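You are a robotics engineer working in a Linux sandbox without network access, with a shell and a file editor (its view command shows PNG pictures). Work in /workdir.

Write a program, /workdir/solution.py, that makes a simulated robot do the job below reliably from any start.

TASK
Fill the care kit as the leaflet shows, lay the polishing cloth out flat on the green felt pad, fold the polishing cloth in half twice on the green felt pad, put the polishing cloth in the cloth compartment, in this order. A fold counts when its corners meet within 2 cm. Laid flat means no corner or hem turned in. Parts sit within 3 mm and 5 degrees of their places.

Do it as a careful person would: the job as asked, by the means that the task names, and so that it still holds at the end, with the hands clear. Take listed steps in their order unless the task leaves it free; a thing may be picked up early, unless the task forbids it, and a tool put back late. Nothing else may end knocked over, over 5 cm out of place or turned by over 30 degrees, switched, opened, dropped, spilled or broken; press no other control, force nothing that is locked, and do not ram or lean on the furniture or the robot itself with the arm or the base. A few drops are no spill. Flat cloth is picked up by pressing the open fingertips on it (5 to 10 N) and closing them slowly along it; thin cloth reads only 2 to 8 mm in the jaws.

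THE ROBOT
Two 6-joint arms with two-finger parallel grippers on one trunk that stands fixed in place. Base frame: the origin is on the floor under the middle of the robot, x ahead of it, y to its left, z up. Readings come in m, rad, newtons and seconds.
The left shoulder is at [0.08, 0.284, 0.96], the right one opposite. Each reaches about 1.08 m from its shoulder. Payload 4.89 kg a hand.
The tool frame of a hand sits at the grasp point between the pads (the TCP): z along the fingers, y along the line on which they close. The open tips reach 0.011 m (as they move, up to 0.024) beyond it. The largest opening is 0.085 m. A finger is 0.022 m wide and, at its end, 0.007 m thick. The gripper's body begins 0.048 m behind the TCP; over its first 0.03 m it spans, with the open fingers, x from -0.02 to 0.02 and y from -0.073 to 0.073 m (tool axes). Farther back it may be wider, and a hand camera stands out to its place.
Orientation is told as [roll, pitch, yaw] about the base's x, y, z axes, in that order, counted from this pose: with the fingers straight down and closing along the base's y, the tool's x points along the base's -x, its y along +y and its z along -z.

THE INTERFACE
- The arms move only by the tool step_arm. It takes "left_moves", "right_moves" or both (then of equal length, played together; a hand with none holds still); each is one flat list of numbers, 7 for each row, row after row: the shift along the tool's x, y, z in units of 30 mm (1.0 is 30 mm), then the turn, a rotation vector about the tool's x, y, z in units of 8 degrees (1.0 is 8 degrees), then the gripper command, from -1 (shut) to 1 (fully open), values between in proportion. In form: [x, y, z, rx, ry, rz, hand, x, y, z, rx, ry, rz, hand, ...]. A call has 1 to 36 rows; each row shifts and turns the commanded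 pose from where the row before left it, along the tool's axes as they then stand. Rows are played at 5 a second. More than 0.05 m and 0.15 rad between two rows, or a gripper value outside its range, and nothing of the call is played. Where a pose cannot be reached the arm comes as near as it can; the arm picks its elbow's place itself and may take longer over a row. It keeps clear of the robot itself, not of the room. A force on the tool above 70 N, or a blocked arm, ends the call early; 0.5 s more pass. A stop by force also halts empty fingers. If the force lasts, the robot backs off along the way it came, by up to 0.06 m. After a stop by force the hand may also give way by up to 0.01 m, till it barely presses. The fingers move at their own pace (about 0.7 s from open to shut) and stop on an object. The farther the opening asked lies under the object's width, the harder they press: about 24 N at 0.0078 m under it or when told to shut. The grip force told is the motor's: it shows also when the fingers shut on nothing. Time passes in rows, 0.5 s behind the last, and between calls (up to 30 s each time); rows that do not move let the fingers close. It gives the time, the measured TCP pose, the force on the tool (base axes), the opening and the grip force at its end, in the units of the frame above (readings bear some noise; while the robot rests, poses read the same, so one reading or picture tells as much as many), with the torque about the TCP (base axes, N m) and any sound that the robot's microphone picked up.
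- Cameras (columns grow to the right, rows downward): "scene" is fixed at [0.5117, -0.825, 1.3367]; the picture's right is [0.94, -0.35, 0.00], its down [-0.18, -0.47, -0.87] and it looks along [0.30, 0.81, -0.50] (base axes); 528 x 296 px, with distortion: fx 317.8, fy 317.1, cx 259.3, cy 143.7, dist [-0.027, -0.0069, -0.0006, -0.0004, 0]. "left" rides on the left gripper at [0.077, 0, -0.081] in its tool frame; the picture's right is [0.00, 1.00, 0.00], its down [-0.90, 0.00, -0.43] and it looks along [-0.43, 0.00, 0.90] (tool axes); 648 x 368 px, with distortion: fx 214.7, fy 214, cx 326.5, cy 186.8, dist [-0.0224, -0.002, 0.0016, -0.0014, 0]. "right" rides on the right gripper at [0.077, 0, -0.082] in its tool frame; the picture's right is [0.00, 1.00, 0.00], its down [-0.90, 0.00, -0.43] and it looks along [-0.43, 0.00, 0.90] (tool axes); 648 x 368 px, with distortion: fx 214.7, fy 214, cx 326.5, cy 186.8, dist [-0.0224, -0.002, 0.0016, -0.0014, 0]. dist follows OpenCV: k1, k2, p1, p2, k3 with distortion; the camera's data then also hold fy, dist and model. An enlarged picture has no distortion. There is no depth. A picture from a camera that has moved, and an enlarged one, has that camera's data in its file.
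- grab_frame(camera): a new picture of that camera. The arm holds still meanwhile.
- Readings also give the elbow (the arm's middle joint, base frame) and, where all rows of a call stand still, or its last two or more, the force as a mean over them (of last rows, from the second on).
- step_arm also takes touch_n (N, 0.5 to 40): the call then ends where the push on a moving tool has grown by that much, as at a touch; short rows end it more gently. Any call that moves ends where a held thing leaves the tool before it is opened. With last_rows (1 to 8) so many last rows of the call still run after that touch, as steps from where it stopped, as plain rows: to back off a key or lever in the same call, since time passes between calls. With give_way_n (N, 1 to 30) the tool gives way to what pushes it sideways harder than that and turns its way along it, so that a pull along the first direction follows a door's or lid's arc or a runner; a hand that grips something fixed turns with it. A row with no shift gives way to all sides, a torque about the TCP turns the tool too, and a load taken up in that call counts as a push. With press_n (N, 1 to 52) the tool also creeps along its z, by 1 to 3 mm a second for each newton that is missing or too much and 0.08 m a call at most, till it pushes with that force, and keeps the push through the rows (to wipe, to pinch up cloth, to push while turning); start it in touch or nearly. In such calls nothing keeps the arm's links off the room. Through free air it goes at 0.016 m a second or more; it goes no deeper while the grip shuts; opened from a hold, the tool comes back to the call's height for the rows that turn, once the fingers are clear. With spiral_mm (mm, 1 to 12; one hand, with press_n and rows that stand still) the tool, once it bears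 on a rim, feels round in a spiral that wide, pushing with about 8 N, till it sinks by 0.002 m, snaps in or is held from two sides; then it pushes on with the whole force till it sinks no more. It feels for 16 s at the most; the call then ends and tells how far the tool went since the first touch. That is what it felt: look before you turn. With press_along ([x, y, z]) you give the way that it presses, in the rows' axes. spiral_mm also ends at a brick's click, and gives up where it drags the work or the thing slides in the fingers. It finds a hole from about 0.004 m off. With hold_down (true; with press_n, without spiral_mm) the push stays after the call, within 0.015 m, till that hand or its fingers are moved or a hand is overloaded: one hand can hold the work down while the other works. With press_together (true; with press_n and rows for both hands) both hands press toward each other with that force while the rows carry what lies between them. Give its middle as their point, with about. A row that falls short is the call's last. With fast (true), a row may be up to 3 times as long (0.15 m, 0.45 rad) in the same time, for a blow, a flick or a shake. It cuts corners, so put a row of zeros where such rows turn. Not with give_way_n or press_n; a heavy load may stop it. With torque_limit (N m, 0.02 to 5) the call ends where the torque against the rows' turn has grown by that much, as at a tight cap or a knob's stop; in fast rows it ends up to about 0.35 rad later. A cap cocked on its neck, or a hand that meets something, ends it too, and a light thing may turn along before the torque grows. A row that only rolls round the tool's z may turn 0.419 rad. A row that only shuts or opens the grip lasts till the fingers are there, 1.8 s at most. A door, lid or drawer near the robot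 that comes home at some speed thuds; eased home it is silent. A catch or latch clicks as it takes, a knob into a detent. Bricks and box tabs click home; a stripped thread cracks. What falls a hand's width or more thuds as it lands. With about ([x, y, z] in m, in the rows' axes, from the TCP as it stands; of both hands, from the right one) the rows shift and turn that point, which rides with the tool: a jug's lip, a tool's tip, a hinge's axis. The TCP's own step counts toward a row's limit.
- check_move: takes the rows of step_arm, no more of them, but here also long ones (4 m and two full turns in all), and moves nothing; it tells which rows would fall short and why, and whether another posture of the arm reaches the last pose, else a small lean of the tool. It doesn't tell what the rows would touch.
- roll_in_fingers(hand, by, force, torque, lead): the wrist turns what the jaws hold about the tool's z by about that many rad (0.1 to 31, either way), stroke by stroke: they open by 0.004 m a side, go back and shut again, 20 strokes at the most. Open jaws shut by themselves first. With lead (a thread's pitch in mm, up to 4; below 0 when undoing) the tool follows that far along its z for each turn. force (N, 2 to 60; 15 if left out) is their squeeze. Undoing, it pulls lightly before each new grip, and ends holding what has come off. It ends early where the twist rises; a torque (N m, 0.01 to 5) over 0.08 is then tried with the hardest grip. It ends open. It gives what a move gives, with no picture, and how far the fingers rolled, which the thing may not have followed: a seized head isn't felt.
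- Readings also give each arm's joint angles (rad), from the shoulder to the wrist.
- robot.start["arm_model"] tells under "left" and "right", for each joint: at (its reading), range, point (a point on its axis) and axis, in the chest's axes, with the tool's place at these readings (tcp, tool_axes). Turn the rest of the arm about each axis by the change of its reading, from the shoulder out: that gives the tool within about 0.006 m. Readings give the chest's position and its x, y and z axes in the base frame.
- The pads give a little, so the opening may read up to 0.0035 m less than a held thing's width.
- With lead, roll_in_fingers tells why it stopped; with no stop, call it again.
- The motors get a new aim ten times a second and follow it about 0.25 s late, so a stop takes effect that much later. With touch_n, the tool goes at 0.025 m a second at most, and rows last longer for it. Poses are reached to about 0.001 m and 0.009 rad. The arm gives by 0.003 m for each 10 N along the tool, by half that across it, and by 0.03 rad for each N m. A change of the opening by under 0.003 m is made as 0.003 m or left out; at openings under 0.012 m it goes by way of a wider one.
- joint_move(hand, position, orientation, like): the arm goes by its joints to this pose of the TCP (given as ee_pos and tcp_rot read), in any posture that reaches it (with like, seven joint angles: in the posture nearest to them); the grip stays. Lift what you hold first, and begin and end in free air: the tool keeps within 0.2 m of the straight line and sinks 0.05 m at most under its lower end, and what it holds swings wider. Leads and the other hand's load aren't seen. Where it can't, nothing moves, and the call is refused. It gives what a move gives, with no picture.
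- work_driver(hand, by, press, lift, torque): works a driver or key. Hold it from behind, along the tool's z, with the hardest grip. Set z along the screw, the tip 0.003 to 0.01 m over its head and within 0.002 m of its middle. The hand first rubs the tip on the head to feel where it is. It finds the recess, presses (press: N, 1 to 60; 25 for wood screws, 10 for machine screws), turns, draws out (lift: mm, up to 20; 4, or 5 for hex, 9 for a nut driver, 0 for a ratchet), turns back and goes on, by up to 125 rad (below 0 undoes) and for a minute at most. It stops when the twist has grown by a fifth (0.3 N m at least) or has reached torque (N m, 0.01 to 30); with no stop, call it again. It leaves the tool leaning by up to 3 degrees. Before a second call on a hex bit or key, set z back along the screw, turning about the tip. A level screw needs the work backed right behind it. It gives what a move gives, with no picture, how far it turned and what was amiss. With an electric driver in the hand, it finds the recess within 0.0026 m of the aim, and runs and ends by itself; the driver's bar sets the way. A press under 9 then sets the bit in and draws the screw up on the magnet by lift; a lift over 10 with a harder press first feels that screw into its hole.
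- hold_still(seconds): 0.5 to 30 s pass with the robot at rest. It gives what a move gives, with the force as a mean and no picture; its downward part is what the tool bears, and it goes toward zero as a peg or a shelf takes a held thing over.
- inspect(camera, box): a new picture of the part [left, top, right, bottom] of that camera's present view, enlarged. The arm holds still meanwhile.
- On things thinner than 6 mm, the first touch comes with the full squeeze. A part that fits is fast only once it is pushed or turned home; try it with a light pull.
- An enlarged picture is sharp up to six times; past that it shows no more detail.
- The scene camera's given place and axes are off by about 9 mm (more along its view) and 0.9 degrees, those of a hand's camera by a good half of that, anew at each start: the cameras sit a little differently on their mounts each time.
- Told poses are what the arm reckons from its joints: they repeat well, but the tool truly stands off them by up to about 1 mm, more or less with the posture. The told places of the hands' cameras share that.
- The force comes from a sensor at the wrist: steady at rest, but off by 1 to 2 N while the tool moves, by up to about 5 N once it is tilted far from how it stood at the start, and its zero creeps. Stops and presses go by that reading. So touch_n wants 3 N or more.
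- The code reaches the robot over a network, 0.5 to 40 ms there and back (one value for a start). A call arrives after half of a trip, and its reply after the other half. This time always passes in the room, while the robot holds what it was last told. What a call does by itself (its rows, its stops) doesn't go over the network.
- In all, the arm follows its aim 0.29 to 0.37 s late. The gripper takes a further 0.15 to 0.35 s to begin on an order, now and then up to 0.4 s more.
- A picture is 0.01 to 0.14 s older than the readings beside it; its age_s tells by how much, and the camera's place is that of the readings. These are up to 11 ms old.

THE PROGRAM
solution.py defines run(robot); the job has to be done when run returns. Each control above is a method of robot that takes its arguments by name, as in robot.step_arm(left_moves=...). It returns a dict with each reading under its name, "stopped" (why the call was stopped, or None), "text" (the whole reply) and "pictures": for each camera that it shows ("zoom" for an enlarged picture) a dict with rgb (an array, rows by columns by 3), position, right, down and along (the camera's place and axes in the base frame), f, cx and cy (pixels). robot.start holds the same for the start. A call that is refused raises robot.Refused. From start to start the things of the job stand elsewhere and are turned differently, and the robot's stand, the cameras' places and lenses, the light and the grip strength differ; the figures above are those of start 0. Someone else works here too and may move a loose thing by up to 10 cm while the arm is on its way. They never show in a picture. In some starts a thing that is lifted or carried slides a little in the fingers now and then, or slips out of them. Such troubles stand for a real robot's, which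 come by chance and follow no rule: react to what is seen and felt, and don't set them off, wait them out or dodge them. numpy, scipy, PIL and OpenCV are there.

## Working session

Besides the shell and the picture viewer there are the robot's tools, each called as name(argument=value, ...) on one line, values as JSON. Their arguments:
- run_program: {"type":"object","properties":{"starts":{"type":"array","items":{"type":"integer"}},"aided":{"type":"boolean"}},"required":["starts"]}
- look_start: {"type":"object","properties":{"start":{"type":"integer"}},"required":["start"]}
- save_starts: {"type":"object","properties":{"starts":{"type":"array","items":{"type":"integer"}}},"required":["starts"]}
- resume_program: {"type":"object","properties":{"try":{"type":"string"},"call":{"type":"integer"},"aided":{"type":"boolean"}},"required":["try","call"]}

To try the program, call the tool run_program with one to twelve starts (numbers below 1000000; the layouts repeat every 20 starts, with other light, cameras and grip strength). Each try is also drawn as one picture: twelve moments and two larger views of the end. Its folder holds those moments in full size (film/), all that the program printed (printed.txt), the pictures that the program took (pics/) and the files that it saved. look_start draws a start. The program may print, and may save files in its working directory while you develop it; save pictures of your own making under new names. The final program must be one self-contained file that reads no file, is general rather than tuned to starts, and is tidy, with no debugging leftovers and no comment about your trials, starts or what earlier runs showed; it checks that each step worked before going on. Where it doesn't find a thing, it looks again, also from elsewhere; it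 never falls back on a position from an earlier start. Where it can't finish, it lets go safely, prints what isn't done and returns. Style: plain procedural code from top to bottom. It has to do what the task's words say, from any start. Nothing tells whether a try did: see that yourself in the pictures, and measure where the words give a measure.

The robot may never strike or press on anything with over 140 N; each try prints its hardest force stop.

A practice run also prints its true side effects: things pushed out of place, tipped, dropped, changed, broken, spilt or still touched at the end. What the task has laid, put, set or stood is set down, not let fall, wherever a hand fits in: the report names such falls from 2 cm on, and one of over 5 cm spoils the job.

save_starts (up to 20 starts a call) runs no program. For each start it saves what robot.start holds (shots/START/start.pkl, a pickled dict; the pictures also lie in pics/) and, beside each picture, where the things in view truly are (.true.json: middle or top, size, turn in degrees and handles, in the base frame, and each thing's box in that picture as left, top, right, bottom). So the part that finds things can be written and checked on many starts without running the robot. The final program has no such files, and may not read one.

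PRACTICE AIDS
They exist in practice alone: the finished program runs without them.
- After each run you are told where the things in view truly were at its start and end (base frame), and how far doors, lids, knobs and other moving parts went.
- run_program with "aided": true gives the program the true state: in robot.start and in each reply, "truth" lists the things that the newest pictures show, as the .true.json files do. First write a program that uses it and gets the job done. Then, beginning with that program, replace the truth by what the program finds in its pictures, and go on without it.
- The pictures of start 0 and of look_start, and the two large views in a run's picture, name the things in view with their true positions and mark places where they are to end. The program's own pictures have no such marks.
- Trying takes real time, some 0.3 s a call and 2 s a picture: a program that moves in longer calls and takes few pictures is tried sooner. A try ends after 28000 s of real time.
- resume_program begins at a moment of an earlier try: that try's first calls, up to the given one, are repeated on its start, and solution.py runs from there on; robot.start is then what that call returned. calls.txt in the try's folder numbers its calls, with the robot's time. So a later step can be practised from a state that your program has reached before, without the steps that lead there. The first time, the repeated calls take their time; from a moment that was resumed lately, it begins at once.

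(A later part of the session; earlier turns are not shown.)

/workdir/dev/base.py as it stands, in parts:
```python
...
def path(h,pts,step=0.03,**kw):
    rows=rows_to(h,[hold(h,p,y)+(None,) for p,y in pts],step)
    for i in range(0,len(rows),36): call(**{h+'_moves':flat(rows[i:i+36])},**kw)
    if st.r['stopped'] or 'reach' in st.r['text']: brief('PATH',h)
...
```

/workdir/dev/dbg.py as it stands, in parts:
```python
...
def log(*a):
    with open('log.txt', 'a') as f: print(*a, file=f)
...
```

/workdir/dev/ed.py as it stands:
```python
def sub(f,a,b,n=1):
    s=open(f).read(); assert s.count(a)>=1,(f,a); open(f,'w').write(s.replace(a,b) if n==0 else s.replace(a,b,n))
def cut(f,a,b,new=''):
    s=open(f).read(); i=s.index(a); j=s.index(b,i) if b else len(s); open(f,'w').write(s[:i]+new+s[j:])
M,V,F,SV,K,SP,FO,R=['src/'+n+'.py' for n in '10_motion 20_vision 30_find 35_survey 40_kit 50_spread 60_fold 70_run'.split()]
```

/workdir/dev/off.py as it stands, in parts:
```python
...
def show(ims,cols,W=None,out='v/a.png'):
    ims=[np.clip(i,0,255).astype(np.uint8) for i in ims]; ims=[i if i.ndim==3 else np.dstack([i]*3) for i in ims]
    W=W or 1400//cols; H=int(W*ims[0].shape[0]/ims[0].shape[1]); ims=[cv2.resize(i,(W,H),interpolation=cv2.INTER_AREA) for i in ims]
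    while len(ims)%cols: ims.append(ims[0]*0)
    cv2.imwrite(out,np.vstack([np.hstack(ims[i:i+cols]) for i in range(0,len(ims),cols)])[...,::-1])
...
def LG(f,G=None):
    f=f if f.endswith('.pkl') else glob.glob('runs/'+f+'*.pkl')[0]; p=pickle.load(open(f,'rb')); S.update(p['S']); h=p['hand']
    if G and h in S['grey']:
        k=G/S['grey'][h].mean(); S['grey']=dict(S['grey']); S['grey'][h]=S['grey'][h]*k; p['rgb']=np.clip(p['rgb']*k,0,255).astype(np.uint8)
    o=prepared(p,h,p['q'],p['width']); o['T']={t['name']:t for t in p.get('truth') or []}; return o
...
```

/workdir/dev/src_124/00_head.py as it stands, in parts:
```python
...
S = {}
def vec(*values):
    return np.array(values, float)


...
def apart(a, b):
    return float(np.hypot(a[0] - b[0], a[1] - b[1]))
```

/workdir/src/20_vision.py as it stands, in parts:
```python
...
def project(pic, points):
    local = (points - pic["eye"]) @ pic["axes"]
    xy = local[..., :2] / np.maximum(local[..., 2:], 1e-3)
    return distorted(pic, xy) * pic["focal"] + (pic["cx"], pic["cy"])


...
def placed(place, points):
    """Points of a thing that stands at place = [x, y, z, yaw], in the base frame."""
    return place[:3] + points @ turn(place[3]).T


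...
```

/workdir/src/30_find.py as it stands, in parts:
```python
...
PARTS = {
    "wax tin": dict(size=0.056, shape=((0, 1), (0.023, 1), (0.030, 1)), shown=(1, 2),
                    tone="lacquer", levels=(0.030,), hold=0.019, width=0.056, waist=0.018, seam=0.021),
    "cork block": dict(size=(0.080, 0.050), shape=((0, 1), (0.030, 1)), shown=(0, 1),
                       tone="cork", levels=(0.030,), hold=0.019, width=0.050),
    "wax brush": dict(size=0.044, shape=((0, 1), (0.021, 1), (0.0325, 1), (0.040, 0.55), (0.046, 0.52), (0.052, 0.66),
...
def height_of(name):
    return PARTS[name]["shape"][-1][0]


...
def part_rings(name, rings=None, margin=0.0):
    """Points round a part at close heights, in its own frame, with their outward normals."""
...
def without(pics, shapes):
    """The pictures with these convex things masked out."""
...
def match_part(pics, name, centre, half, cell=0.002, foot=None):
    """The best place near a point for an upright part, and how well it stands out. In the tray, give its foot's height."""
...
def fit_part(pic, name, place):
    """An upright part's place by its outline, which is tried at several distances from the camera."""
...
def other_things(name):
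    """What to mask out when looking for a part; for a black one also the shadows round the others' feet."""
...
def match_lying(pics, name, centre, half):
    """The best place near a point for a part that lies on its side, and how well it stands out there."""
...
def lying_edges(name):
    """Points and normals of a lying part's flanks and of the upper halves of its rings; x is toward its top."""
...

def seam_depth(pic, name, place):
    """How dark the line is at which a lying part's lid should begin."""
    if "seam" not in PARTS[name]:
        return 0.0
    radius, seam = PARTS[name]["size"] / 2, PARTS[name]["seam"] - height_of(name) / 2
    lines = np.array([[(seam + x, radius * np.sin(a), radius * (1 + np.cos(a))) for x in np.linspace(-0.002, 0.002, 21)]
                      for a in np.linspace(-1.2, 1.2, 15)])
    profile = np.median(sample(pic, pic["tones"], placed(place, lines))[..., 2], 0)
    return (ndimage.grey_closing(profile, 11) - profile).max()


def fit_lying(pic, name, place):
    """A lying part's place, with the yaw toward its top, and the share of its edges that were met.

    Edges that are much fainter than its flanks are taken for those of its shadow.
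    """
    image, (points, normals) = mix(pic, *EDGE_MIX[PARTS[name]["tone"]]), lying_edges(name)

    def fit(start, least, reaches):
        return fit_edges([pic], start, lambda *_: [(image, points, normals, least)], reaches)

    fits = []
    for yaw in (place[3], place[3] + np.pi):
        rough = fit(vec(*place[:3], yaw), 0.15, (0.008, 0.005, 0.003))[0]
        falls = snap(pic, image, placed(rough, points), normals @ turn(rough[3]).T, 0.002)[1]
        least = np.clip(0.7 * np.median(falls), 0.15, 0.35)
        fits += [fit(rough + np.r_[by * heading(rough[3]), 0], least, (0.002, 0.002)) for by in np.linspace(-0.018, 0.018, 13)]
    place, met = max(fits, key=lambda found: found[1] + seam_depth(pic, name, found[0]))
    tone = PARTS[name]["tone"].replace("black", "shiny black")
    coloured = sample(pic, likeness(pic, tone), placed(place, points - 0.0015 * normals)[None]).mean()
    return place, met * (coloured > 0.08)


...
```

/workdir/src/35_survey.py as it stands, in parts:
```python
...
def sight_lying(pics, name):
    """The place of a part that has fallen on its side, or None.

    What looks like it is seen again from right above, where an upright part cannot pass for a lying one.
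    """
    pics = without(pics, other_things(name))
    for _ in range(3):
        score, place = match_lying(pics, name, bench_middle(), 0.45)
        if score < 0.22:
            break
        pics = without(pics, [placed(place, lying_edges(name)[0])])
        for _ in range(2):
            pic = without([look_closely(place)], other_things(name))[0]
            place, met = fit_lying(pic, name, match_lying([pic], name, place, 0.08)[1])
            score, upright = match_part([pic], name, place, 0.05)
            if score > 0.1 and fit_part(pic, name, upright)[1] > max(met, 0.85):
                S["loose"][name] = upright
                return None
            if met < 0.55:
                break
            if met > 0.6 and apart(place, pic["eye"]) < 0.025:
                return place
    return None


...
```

```bash
cd /workdir && cat > dev/tin.py <<'E'
exec(open('dev/off.py').read())
import re
from multiprocessing import Pool
exec(sys.argv[1] if len(sys.argv)>1 else '')
name='wax tin'
def job(f):
    p=LG(f); S.setdefault('end',-0.6); S.setdefault('loose',{})
    t=p['T'].get(name)
    if not t or apart(t['centre'],p['eye'])>0.06 or name in S['packed']: return None
    c=vec(*t['centre'])
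    if np.abs(c-S['tray'][:3])[0]<0.1 and np.abs(c-S['tray'][:3])[1]<0.17: return None
    pic=without([p],other_things(name))[0]
    place,met=fit_lying(pic,name,match_lying([pic],name,c,0.08)[1])
    sc,up=match_part([pic],name,place,0.05)
    um=fit_part(pic,name,up)[1] if up is not None else -1
    im=p['rgb'].copy(); 
    for u,v in project(p,placed(place,lying_edges(name)[0])): cv2.circle(im,(int(u),int(v)),2,(255,0,255),-1)
    u,v=project(p,placed(place,vec(0.03,0,0.028))); cv2.circle(im,(int(u),int(v)),6,(0,255,255),-1)
    u,v=project(p,c); s=int(0.05*p['f']/(p['eye'][2]-c[2])); im=cv2.getRectSubPix(im,(2*s,2*s),(float(u),float(v)))
    return f"{f[5:-17]:20s} z {c[2]} lying {met:.2f} upright {um:.2f} score {sc:.2f} off {apart(place,p['eye']):.3f} err {apart(c,place)*1000:.1f} yaw {place[3]:.2f}", im
J=[]
for f in sorted(glob.glob('runs/*/log.txt')):
    L_=open(f).read().split('\n')
    for i,l in enumerate(L_):
        m=re.search(r'PIC (\d+_(?:sight_lying|look_closely))',l)
        if m and any(x.startswith('   ! lying wax tin') for x in L_[i+1:i+3]):
            g=f[:-7]+m.group(1)+'.pkl'
            if os.path.exists(g): J.append(g)
with Pool(4) as P: R=[r for r in P.map(job,J) if r]
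print('\n'.join(r[0] for r in R)); show([r[1] for r in R],8,190)
E
time python3 dev/tin.py; nproc
```

```text
103_start307/01      z 0.756 lying 0.29 upright 1.00 score 0.85 off 0.018 err 13.3 yaw 2.34
103_start307/01      z 0.756 lying 0.47 upright 1.00 score 0.21 off 0.010 err 4.7 yaw 5.43
105_start142/08      z 0.77 lying 0.73 upright 0.47 score 0.34 off 0.019 err 1.3 yaw 5.09
105_start142/08      z 0.77 lying 0.76 upright 0.39 score 0.31 off 0.005 err 1.4 yaw 5.09
108_start322/01      z 0.756 lying 0.32 upright 0.91 score 0.26 off 0.004 err 9.7 yaw 4.57
108_start322/01      z 0.756 lying 0.44 upright 1.00 score 0.75 off 0.038 err 7.1 yaw 4.72
108_start322/02      z 0.756 lying 0.28 upright 0.95 score 0.20 off 0.005 err 10.2 yaw 4.63
108_start322/02      z 0.756 lying 0.27 upright 0.98 score 0.66 off 0.009 err 12.9 yaw 1.70
108_start322/03      z 0.756 lying 0.30 upright 0.90 score 0.15 off 0.002 err 11.6 yaw 4.74
108_start322/03      z 0.756 lying 0.39 upright 1.00 score 0.76 off 0.035 err 7.3 yaw 4.76
108_start326/01      z 0.756 lying 0.39 upright 1.00 score 0.81 off 0.006 err 10.9 yaw 5.68
108_start326/01      z 0.756 lying 0.35 upright 1.00 score 0.28 off 0.017 err 9.1 yaw 4.78
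108_start337/01      z 0.756 lying 0.39 upright 1.00 score 0.84 off 0.020 err 10.3 yaw 4.33
108_start337/01      z 0.756 lying 0.36 upright 1.00 score 0.78 off 0.018 err 13.0 yaw 5.82
117_start349/01      z 0.756 lying 0.00 upright 1.00 score 0.63 off 0.032 err 20.7 yaw 1.87
117_start349/01      z 0.756 lying 0.00 upright 1.00 score 0.15 off 0.021 err 24.0 yaw 2.44
122_start354/01      z 0.756 lying 0.30 upright 1.00 score 0.87 off 0.015 err 12.3 yaw 5.63
122_start354/01      z 0.756 lying 0.29 upright 1.00 score 0.75 off 0.018 err 11.5 yaw 2.36
124_start404/01      z 0.756 lying 0.60 upright 1.00 score 0.89 off 0.004 err 6.0 yaw 4.04
124_start404/01      z 0.756 lying 0.39 upright 1.00 score 0.82 off 0.031 err 10.7 yaw 1.11
124_start404/02      z 0.756 lying 0.32 upright 1.00 score 0.86 off 0.018 err 9.9 yaw 4.22
124_start404/03      z 0.771 lying 0.37 upright 0.39 score 0.46 off 0.020 err 7.6 yaw -0.01
124_start404/03      z 0.771 lying 0.68 upright 0.40 score 0.46 off 0.018 err 1.2 yaw 3.14
124_start415/01      z 0.756 lying 0.29 upright 1.00 score 0.81 off 0.003 err 12.3 yaw 0.88
124_start415/01      z 0.756 lying 0.31 upright 1.00 score 0.79 off 0.025 err 11.1 yaw 2.43
125_start419/017     z 0.785 lying 0.54 upright 0.00 score 0.33 off 0.052 err 10.5 yaw 3.57
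125_start419/023     z 0.785 lying 0.00 upright 0.00 score 0.17 off 0.045 err 22.8 yaw 2.63
125_start419/024     z 0.785 lying 0.55 upright 0.65 score 0.22 off 0.013 err 5.6 yaw 0.16
125_start419/025     z 0.785 lying 0.42 upright 0.00 score 0.27 off 0.058 err 16.1 yaw 0.02
125_start419/030     z 0.785 lying 0.60 upright 0.00 score 0.26 off 0.049 err 9.8 yaw 3.65
125_start419/031     z 0.785 lying 0.56 upright 0.53 score 0.26 off 0.021 err 8.1 yaw -0.14
125_start419/032     z 0.785 lying 0.65 upright 0.00 score 0.18 off 0.029 err 6.3 yaw -0.44
125_start419/033     z 0.785 lying 0.57 upright 0.54 score 0.28 off 0.014 err 7.3 yaw 3.03
125_start419/046     z 0.785 lying 0.41 upright 0.00 score 0.30 off 0.061 err 15.9 yaw 0.13
125_start419/059     z 0.785 lying 0.79 upright 0.44 score 0.20 off 0.030 err 7.4 yaw -0.49
125_start419/060     z 0.785 lying 0.57 upright 0.00 score 0.27 off 0.051 err 10.2 yaw 3.63
125_start419/061     z 0.785 lying 0.67 upright 0.50 score 0.23 off 0.019 err 7.4 yaw 2.99
125_start419/074     z 0.785 lying 0.48 upright 0.00 score 0.28 off 0.050 err 10.6 yaw 0.12
125_start419/075     z 0.785 lying 0.76 upright 0.00 score 0.19 off 0.035 err 8.9 yaw -0.14
125_start419/088     z 0.785 lying 0.55 upright 0.00 score 0.31 off 0.056 err 10.9 yaw 0.49
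125_start419/089     z 0.785 lying 0.67 upright 0.45 score 0.21 off 0.024 err 8.1 yaw 2.91
125_start419/102     z 0.785 lying 0.61 upright 0.00 score 0.15 off 0.029 err 8.5 yaw -0.17
125_start419/103     z 0.785 lying 0.39 upright 0.52 score 0.26 off 0.009 err 4.2 yaw -0.18
125_start419/104     z 0.785 lying 0.60 upright 0.00 score 0.28 off 0.050 err 8.8 yaw 3.72
125_start419/105     z 0.785 lying 0.57 upright 0.56 score 0.22 off 0.022 err 8.8 yaw -0.07
125_start419/117     z 0.785 lying 0.48 upright 0.00 score 0.29 off 0.043 err 11.1 yaw 3.55
125_start419/118     z 0.785 lying 0.74 upright 0.00 score 0.20 off 0.029 err 6.5 yaw 2.74
125_start419/119     z 0.785 lying 0.46 upright 0.54 score 0.25 off 0.008 err 4.0 yaw -0.18
125_start420/017     z 0.787 lying 0.40 upright 0.48 score 0.38 off 0.023 err 22.9 yaw 0.01
125_start420/018     z 0.787 lying 0.48 upright 0.69 score 0.52 off 0.046 err 21.0 yaw 0.15
125_start420/024     z 0.787 lying 0.42 upright 0.67 score 0.37 off 0.011 err 15.8 yaw 0.44
125_start420/025     z 0.787 lying 0.37 upright 0.61 score 0.45 off 0.051 err 15.7 yaw 3.30
125_start420/031     z 0.787 lying 0.43 upright 0.62 score 0.52 off 0.034 err 23.2 yaw 0.03
125_start420/032     z 0.787 lying 0.50 upright 0.67 score 0.40 off 0.021 err 9.9 yaw -0.39
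125_start420/044     z 0.759 lying 0.48 upright 0.94 score 0.79 off 0.019 err 3.6 yaw 0.24
125_start421/018     z 0.756 lying 0.00 upright 1.00 score 0.87 off 0.035 err 22.7 yaw 2.79
126_start419/028     z 0.759 lying 0.46 upright 1.00 score 0.55 off 0.010 err 4.6 yaw 0.03
126_start419/034     z 0.759 lying 0.37 upright 1.00 score 0.58 off 0.011 err 11.0 yaw 3.10
126_start420/017     z 0.768 lying 0.51 upright 0.37 score 0.35 off 0.013 err 5.7 yaw 3.54
126_start420/018     z 0.768 lying 0.59 upright 0.50 score 0.41 off 0.018 err 1.7 yaw 3.59
126_start420/019     z 0.768 lying 0.34 upright 0.47 score 0.43 off 0.011 err 8.8 yaw 0.43
126_start420/025     z 0.767 lying 0.49 upright 0.40 score 0.42 off 0.006 err 6.5 yaw 3.57
126_start420/032     z 0.767 lying 0.00 upright 0.45 score 0.34 off 0.005 err 5.9 yaw 3.62
126_start420/044     z 0.771 lying 0.55 upright 0.54 score 0.54 off 0.041 err 7.6 yaw 0.43
126_start420/045     z 0.771 lying 0.51 upright 0.47 score 0.49 off 0.035 err 7.4 yaw 0.44
126_start420/046     z 0.771 lying 0.44 upright 0.42 score 0.58 off 0.026 err 9.8 yaw 3.57
126_start420/047     z 0.771 lying 0.57 upright 0.40 score 0.56 off 0.058 err 7.5 yaw 0.42
126_start420/048     z 0.771 lying 0.55 upright 0.53 score 0.52 off 0.032 err 7.5 yaw 0.43
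126_start420/055     z 0.77 lying 0.54 upright 0.54 score 0.54 off 0.041 err 6.9 yaw 0.42
126_start420/056     z 0.77 lying 0.44 upright 0.43 score 0.52 off 0.028 err 10.9 yaw 3.57
126_start420/063     z 0.771 lying 0.44 upright 0.46 score 0.54 off 0.023 err 10.1 yaw 3.56
126_start420/064     z 0.771 lying 0.57 upright 0.49 score 0.54 off 0.035 err 7.5 yaw 0.43
126_start420/065     z 0.771 lying 0.56 upright 0.55 score 0.53 off 0.032 err 7.8 yaw 0.43
126_start420/066     z 0.771 lying 0.55 upright 0.53 score 0.50 off 0.050 err 7.6 yaw 0.43
126_start420/078     z 0.771 lying 0.56 upright 0.45 score 0.56 off 0.041 err 6.8 yaw 0.46
126_start420/079     z 0.771 lying 0.48 upright 0.50 score 0.53 off 0.032 err 6.8 yaw 0.47
126_start420/080     z 0.771 lying 0.55 upright 0.37 score 0.43 off 0.037 err 6.7 yaw 0.48
126_start420/081     z 0.771 lying 0.56 upright 0.47 score 0.56 off 0.057 err 6.8 yaw 0.46
126_start420/082     z 0.771 lying 0.49 upright 0.58 score 0.53 off 0.016 err 10.0 yaw 3.61
126_start424/028     z 0.759 lying 0.29 upright 1.00 score 0.51 off 0.008 err 12.8 yaw 0.57
126_start426/017     z 0.756 lying 0.40 upright 1.00 score 0.82 off 0.020 err 9.3 yaw 5.22
126_start426/034     z 0.771 lying 0.40 upright 0.56 score 0.41 off 0.028 err 4.9 yaw 4.73
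126_start426/035     z 0.771 lying 0.78 upright 0.44 score 0.30 off 0.006 err 1.2 yaw 1.57
126_start427/017     z 0.767 lying 0.38 upright 0.55 score 0.41 off 0.007 err 9.2 yaw -0.05
2
real	0m14.187s
user	0m25.725s
sys	0m0.952s
```

View /workdir/v/a.png

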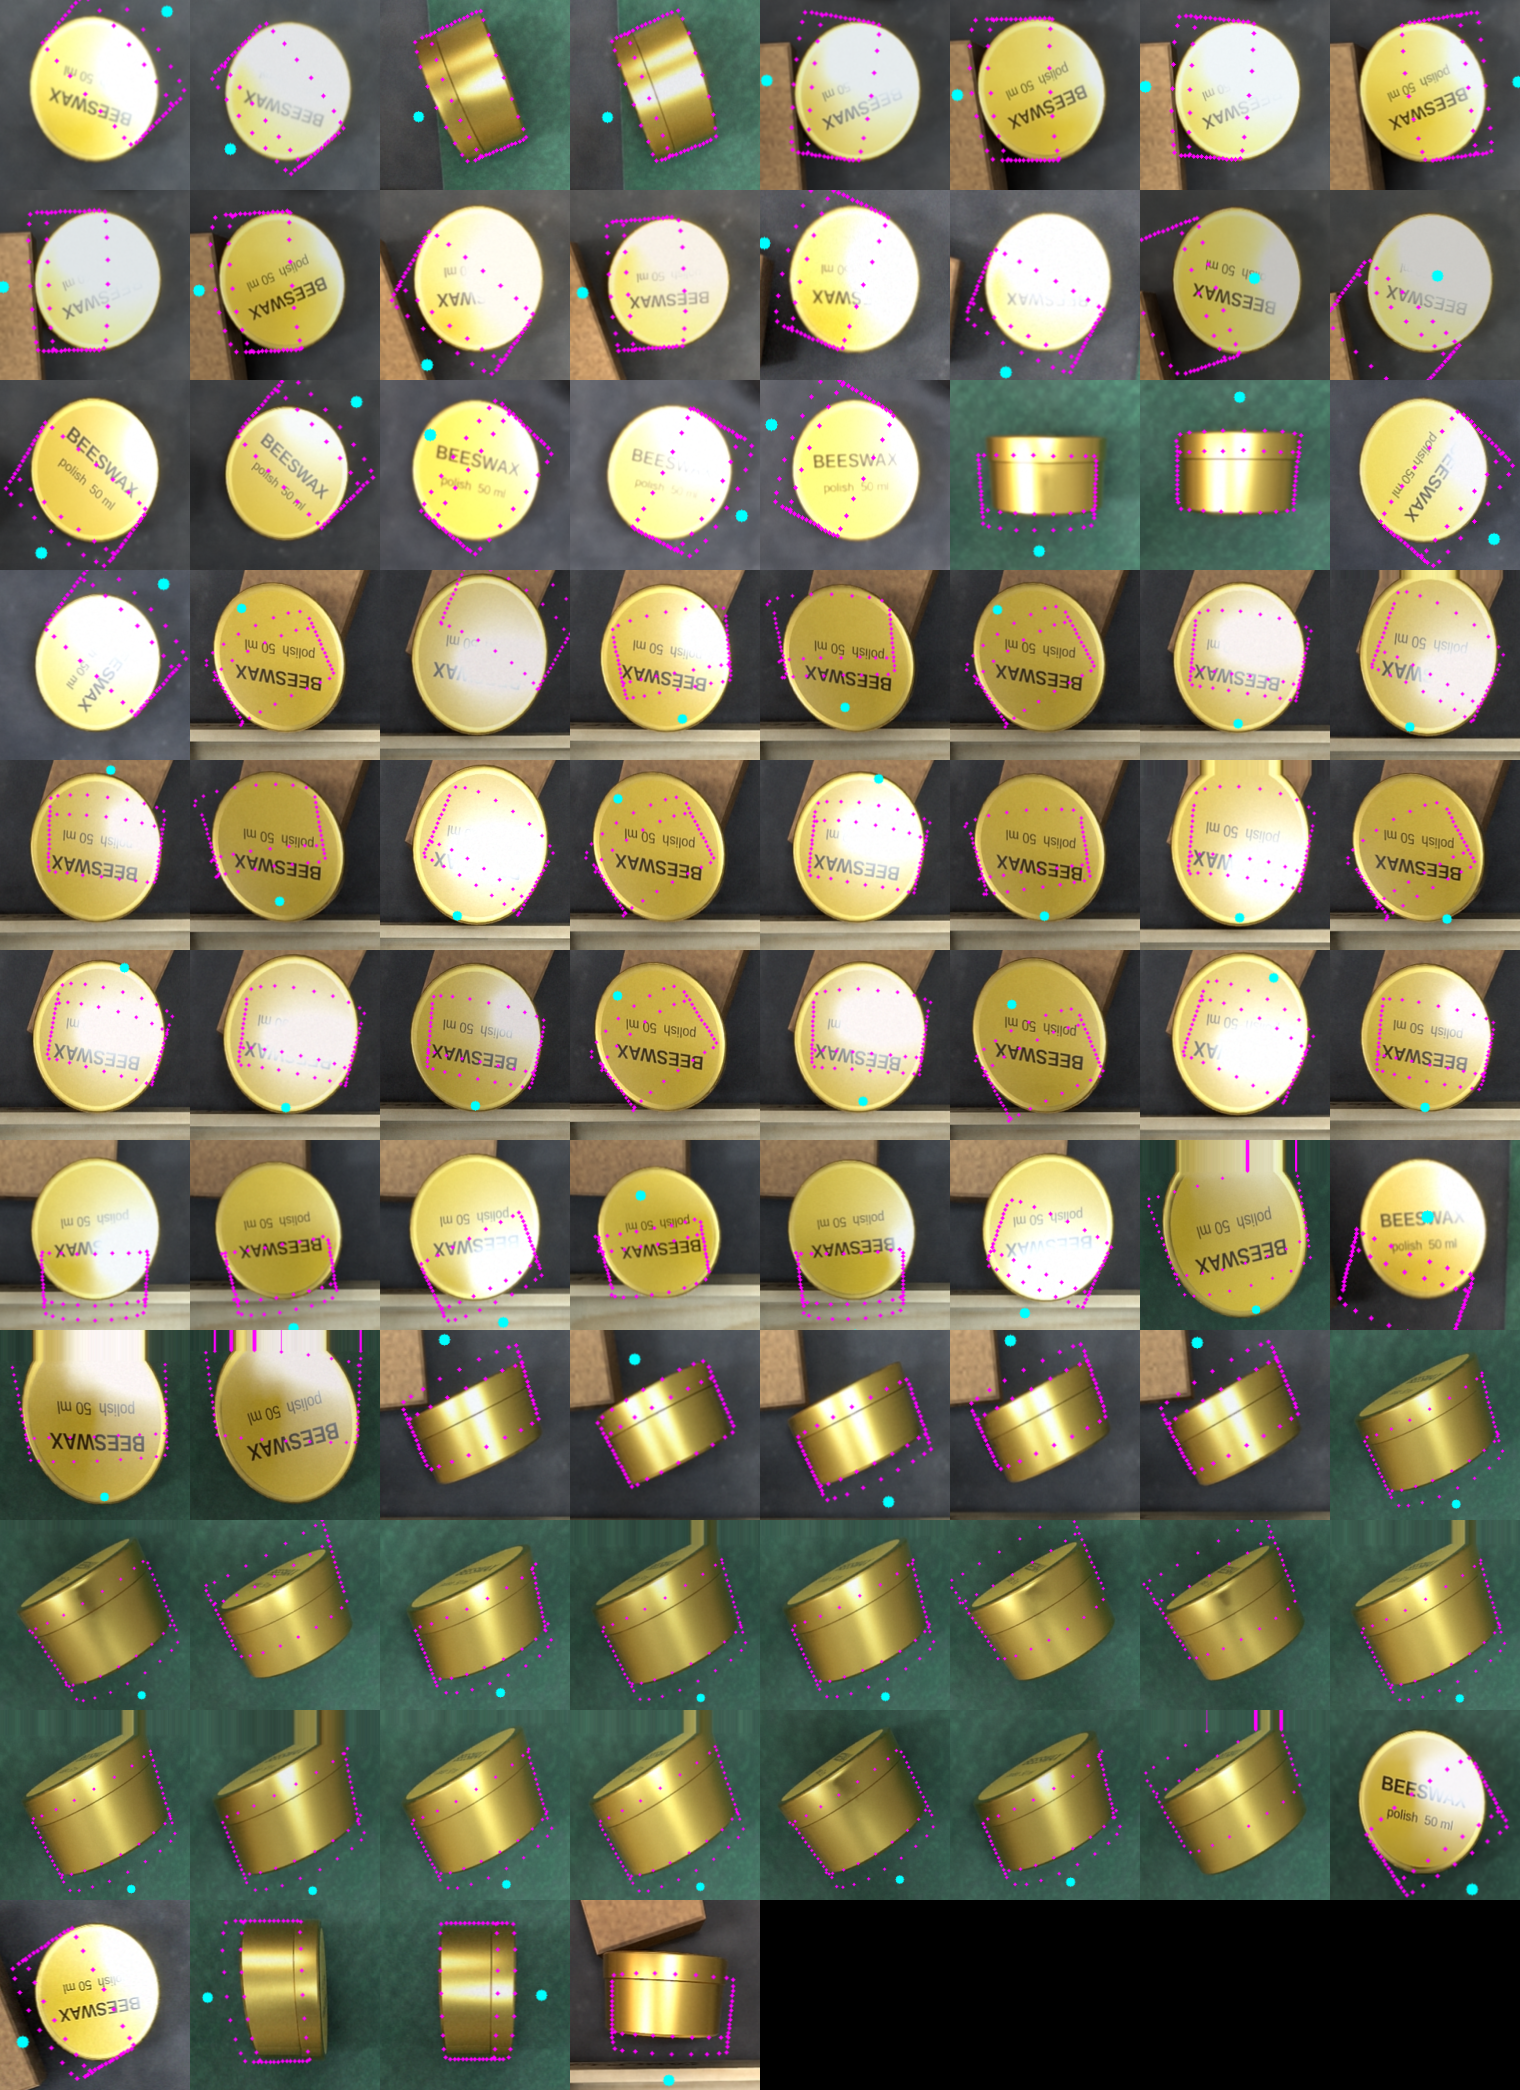

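```bash
cd /workdir && sed -i "s/    if not t or apart(t\['centre'\],p\['eye'\])>0.06/    if not t or (ONLY and not 0.766<t['centre'][2]<0.773) or apart(t['centre'],p['eye'])>0.06/; s/^exec(sys.argv\[1\]/ONLY=True\nexec(sys.argv[1]/" dev/tin.py && python3 dev/tin.py "PARTS['wax tin'].update(shape=((0,0.95),(0.0215,0.95),(0.023,1),(0.030,1),(0.032,0.96)),shown=(2,3),ends=(0,4),seam=0.0225)" | cut -c1-100
```

```text
105_start142/08      z 0.77 lying 0.77 upright 0.43 score 0.34 off 0.018 err 1.9 yaw 5.09
105_start142/08      z 0.77 lying 0.83 upright 0.39 score 0.31 off 0.006 err 2.4 yaw 5.10
124_start404/03      z 0.771 lying 0.58 upright 0.37 score 0.47 off 0.015 err 2.1 yaw 3.16
124_start404/03      z 0.771 lying 0.92 upright 0.36 score 0.47 off 0.017 err 0.8 yaw 3.16
126_start420/017     z 0.768 lying 0.82 upright 0.47 score 0.35 off 0.014 err 1.4 yaw 3.54
126_start420/018     z 0.768 lying 0.82 upright 0.50 score 0.41 off 0.019 err 1.3 yaw 3.55
126_start420/019     z 0.768 lying 0.84 upright 0.47 score 0.43 off 0.005 err 1.2 yaw 3.55
126_start420/025     z 0.767 lying 0.80 upright 0.48 score 0.42 off 0.006 err 0.3 yaw 3.58
126_start420/032     z 0.767 lying 0.00 upright 0.52 score 0.34 off 0.005 err 1.7 yaw 3.60
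126_start420/044     z 0.771 lying 0.71 upright 0.46 score 0.55 off 0.035 err 1.2 yaw 3.58
126_start420/045     z 0.771 lying 0.67 upright 0.50 score 0.50 off 0.029 err 0.4 yaw 3.56
126_start420/046     z 0.771 lying 0.79 upright 0.46 score 0.58 off 0.037 err 2.6 yaw 3.57
126_start420/047     z 0.771 lying 0.27 upright 0.43 score 0.57 off 0.046 err 9.2 yaw 3.62
126_start420/048     z 0.771 lying 0.84 upright 0.50 score 0.53 off 0.025 err 1.2 yaw 3.58
126_start420/055     z 0.77 lying 0.75 upright 0.54 score 0.54 off 0.037 err 2.2 yaw 3.58
126_start420/056     z 0.77 lying 0.58 upright 0.43 score 0.52 off 0.035 err 1.4 yaw 3.56
126_start420/063     z 0.771 lying 0.81 upright 0.40 score 0.52 off 0.030 err 0.6 yaw 3.57
126_start420/064     z 0.771 lying 0.80 upright 0.53 score 0.55 off 0.029 err 0.9 yaw 3.58
126_start420/065     z 0.771 lying 0.83 upright 0.55 score 0.54 off 0.024 err 1.1 yaw 3.59
126_start420/066     z 0.771 lying 0.64 upright 0.50 score 0.50 off 0.044 err 0.1 yaw 3.55
126_start420/078     z 0.771 lying 0.62 upright 0.48 score 0.55 off 0.037 err 1.7 yaw 3.63
126_start420/079     z 0.771 lying 0.84 upright 0.53 score 0.53 off 0.024 err 0.9 yaw 3.61
126_start420/080     z 0.771 lying 0.56 upright 0.35 score 0.43 off 0.032 err 1.4 yaw 3.60
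126_start420/081     z 0.771 lying 0.54 upright 0.47 score 0.56 off 0.054 err 1.9 yaw 3.63
126_start420/082     z 0.771 lying 0.74 upright 0.52 score 0.53 off 0.026 err 1.7 yaw 3.63
126_start426/034     z 0.771 lying 0.88 upright 0.51 score 0.42 off 0.020 err 3.0 yaw 1.56
126_start426/035     z 0.771 lying 0.00 upright 0.40 score 0.30 off 0.012 err 7.6 yaw 1.61
126_start427/017     z 0.767 lying 0.91 upright 0.54 score 0.41 off 0.006 err 1.0 yaw 3.07
```

View /workdir/v/a.png

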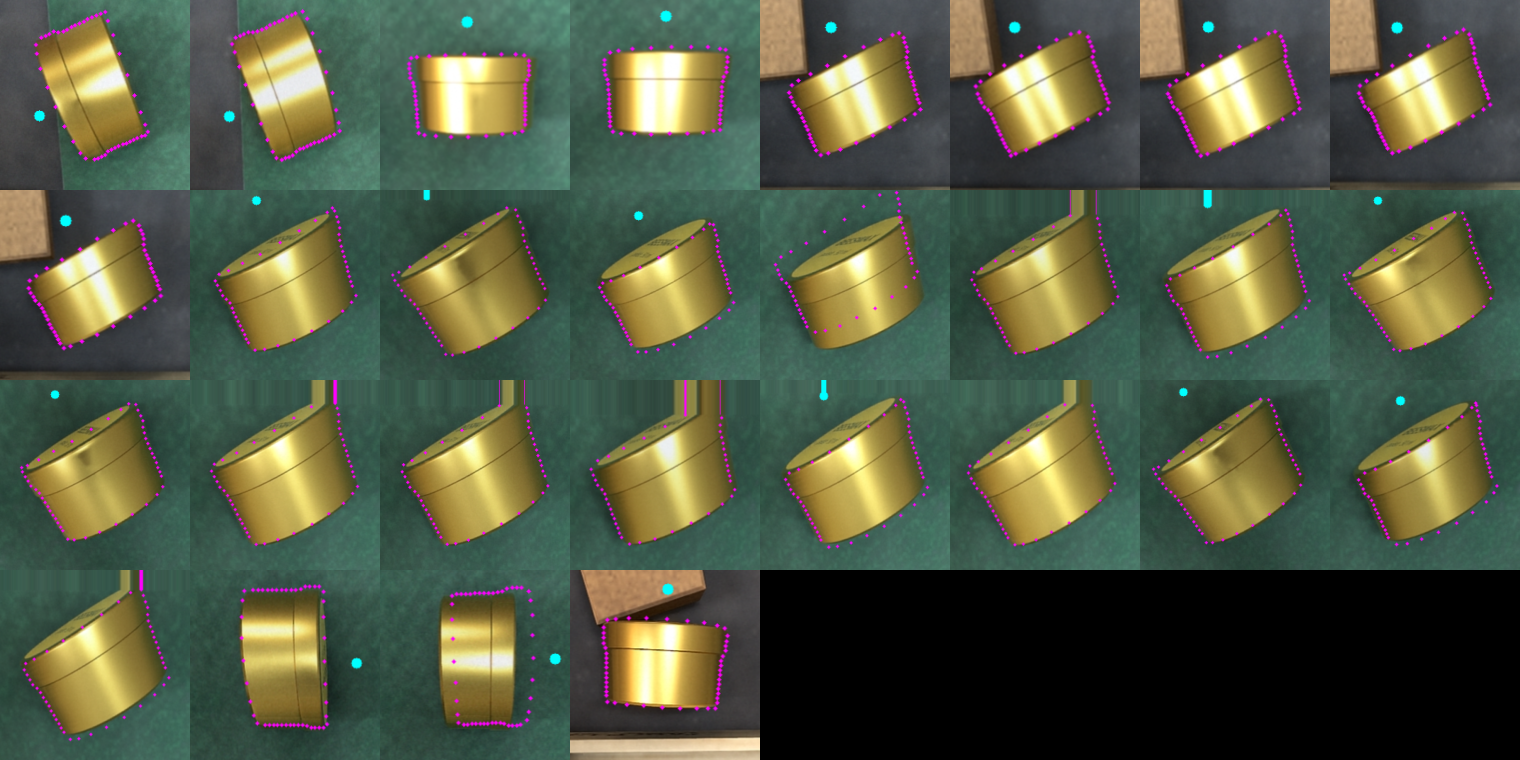

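```bash
cd /workdir && cp -r src dev/src_126 && cat > /tmp/e1.py <<'E'
exec(open('dev/ed.py').read())
sub(F,'''    "wax tin": dict(size=0.056, shape=((0, 1), (0.023, 1), (0.030, 1)), shown=(1, 2),
                    tone="lacquer", levels=(0.030,), hold=0.019, width=0.056, waist=0.018, seam=0.021),''',
'''    "wax tin": dict(size=0.056, shape=((0, 0.95), (0.0215, 0.95), (0.023, 1), (0.030, 1), (0.031, 0.97)),
                    shown=(2, 3), ends=(0, 4), seam=0.022,
                    tone="lacquer", levels=(0.030,), hold=0.019, width=0.056, waist=0.018),''')
sub(F,'''    return (ndimage.grey_closing(profile, 11) - profile).max()''','''    return min((ndimage.grey_closing(profile, 11) - profile).max(), 0.2)''')
sub(F,'''    tone = PARTS[name]["tone"].replace("black", "shiny black")
    coloured''','''    tone = {"black": "shiny black", "lacquer": "yellow"}.get(PARTS[name]["tone"], PARTS[name]["tone"])
    coloured''')
sub(F,'''def seam_depth(''','''def lying_points(name, place):
    x, y, z = part_rings(name)[0].T
    return placed(place, np.column_stack([z - height_of(name) / 2, y, PARTS[name]["size"] / 2 - x]))


def seam_depth(''')
sub(SV,'''placed(place, lying_edges(name)[0])''','''lying_points(name, place)''')
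E
python3 /tmp/e1.py; python3 dev/tin.py | cut -c1-100; sed -i 's/^ONLY=True/ONLY=False/' dev/tin.py;  python3 dev/tin.py | awk '$3<0.766' | awk '{print $5,$7}' | tr '\n' ';'
```

```text
105_start142/08      z 0.77 lying 0.90 upright 0.46 score 0.34 off 0.019 err 1.8 yaw 5.09
105_start142/08      z 0.77 lying 0.98 upright 0.39 score 0.31 off 0.006 err 1.9 yaw 5.10
124_start404/03      z 0.771 lying 0.60 upright 0.43 score 0.47 off 0.015 err 2.1 yaw 3.15
124_start404/03      z 0.771 lying 1.00 upright 0.36 score 0.46 off 0.018 err 0.7 yaw 3.14
126_start420/017     z 0.768 lying 0.85 upright 0.60 score 0.35 off 0.014 err 1.6 yaw 3.55
126_start420/018     z 0.768 lying 0.80 upright 0.48 score 0.41 off 0.019 err 1.6 yaw 3.56
126_start420/019     z 0.768 lying 0.89 upright 0.49 score 0.43 off 0.005 err 1.5 yaw 3.56
126_start420/025     z 0.767 lying 0.87 upright 0.43 score 0.42 off 0.006 err 0.8 yaw 3.58
126_start420/032     z 0.767 lying 0.88 upright 0.45 score 0.34 off 0.005 err 1.4 yaw 3.60
126_start420/044     z 0.771 lying 0.85 upright 0.41 score 0.55 off 0.035 err 1.3 yaw 3.58
126_start420/045     z 0.771 lying 0.58 upright 0.47 score 0.49 off 0.030 err 0.3 yaw 3.56
126_start420/046     z 0.771 lying 0.85 upright 0.50 score 0.57 off 0.037 err 1.9 yaw 3.56
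126_start420/047     z 0.771 lying 0.62 upright 0.42 score 0.56 off 0.054 err 2.2 yaw 3.60
126_start420/048     z 0.771 lying 0.80 upright 0.56 score 0.53 off 0.025 err 1.2 yaw 3.58
126_start420/055     z 0.77 lying 0.77 upright 0.55 score 0.55 off 0.037 err 1.7 yaw 3.57
126_start420/056     z 0.77 lying 0.62 upright 0.45 score 0.52 off 0.035 err 0.7 yaw 3.57
126_start420/063     z 0.771 lying 0.75 upright 0.44 score 0.52 off 0.031 err 0.6 yaw 3.57
126_start420/064     z 0.771 lying 0.74 upright 0.50 score 0.55 off 0.029 err 1.3 yaw 3.61
126_start420/065     z 0.771 lying 0.70 upright 0.50 score 0.53 off 0.025 err 1.5 yaw 3.59
126_start420/066     z 0.771 lying 0.60 upright 0.53 score 0.50 off 0.044 err 0.5 yaw 3.55
126_start420/078     z 0.771 lying 0.69 upright 0.48 score 0.56 off 0.036 err 0.8 yaw 3.64
126_start420/079     z 0.771 lying 0.82 upright 0.50 score 0.54 off 0.025 err 0.4 yaw 3.62
126_start420/080     z 0.771 lying 0.48 upright 0.39 score 0.43 off 0.033 err 1.1 yaw 3.61
126_start420/081     z 0.771 lying 0.48 upright 0.47 score 0.56 off 0.053 err 1.0 yaw 3.63
126_start420/082     z 0.771 lying 0.84 upright 0.52 score 0.54 off 0.025 err 0.7 yaw 3.63
126_start426/034     z 0.771 lying 0.77 upright 0.51 score 0.41 off 0.021 err 2.4 yaw 1.55
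126_start426/035     z 0.771 lying 0.90 upright 0.44 score 0.31 off 0.007 err 0.9 yaw 1.56
126_start427/017     z 0.767 lying 0.98 upright 0.55 score 0.41 off 0.006 err 1.1 yaw 3.08
0.55 1.00;0.00 1.00;0.48 0.91;0.51 1.00;0.46 0.95;0.40 0.98;0.46 0.95;0.48 1.00;0.60 1.00;0.00 0.98;0.56 1.00;0.38 1.00;0.31 1.00;0.27 0.46;0.52 1.00;0.50 1.00;0.47 1.00;0.57 1.00;0.52 1.00;0.58 1.00;0.56 1.00;0.46 0.94;0.52 1.00;0.61 1.00;0.56 1.00;0.38 1.00;0.45 1.00;
```

```bash
cd /workdir && python3 dev/tin.py | awk '$3>0.773' | awk '{print $5,$11}' | tr '\n' ';'; echo; grep -h -A1 'PIC .*pick_part' runs/1[0-2]*_start*/log.txt | grep 'fit wax tin' | awk '{for(i=1;i<=NF;i++) if($i=="err") print $(i-1), $NF}' | sort -n | head -30 | tr '\n' ';'
```

```text
0.46 0.054;0.63 0.024;0.48 0.007;0.55 0.055;0.48 0.051;0.58 0.024;0.60 0.026;0.50 0.005;0.63 0.053;0.60 0.028;0.63 0.051;0.71 0.009;0.60 0.047;0.69 0.021;0.58 0.054;0.58 0.014;0.59 0.029;0.50 0.007;0.65 0.049;0.60 0.014;0.67 0.045;0.69 0.019;0.62 0.017;0.48 0.015;0.52 0.048;0.70 0.004;0.50 0.052;0.43 0.017;0.00 0.022;
0.0 0.759];0.0 0.785];0.0 0.785];0.0 0.785];0.0 0.785];0.0 0.785];0.0 0.785];0.14 0.787];0.24 0.787];0.38 0.77];0.54 0.771];0.55 0.778];0.58 0.778];0.6 0.771];0.64 0.771];0.65 0.771];0.68 0.767];0.68 0.771];0.68 0.77];0.69 0.77];0.71 0.756];0.71 0.756];0.73 0.756];0.74 0.768];0.75 0.756];0.76 0.756];0.76 0.756];0.76 0.756];0.76 0.756];0.76 0.756];
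```

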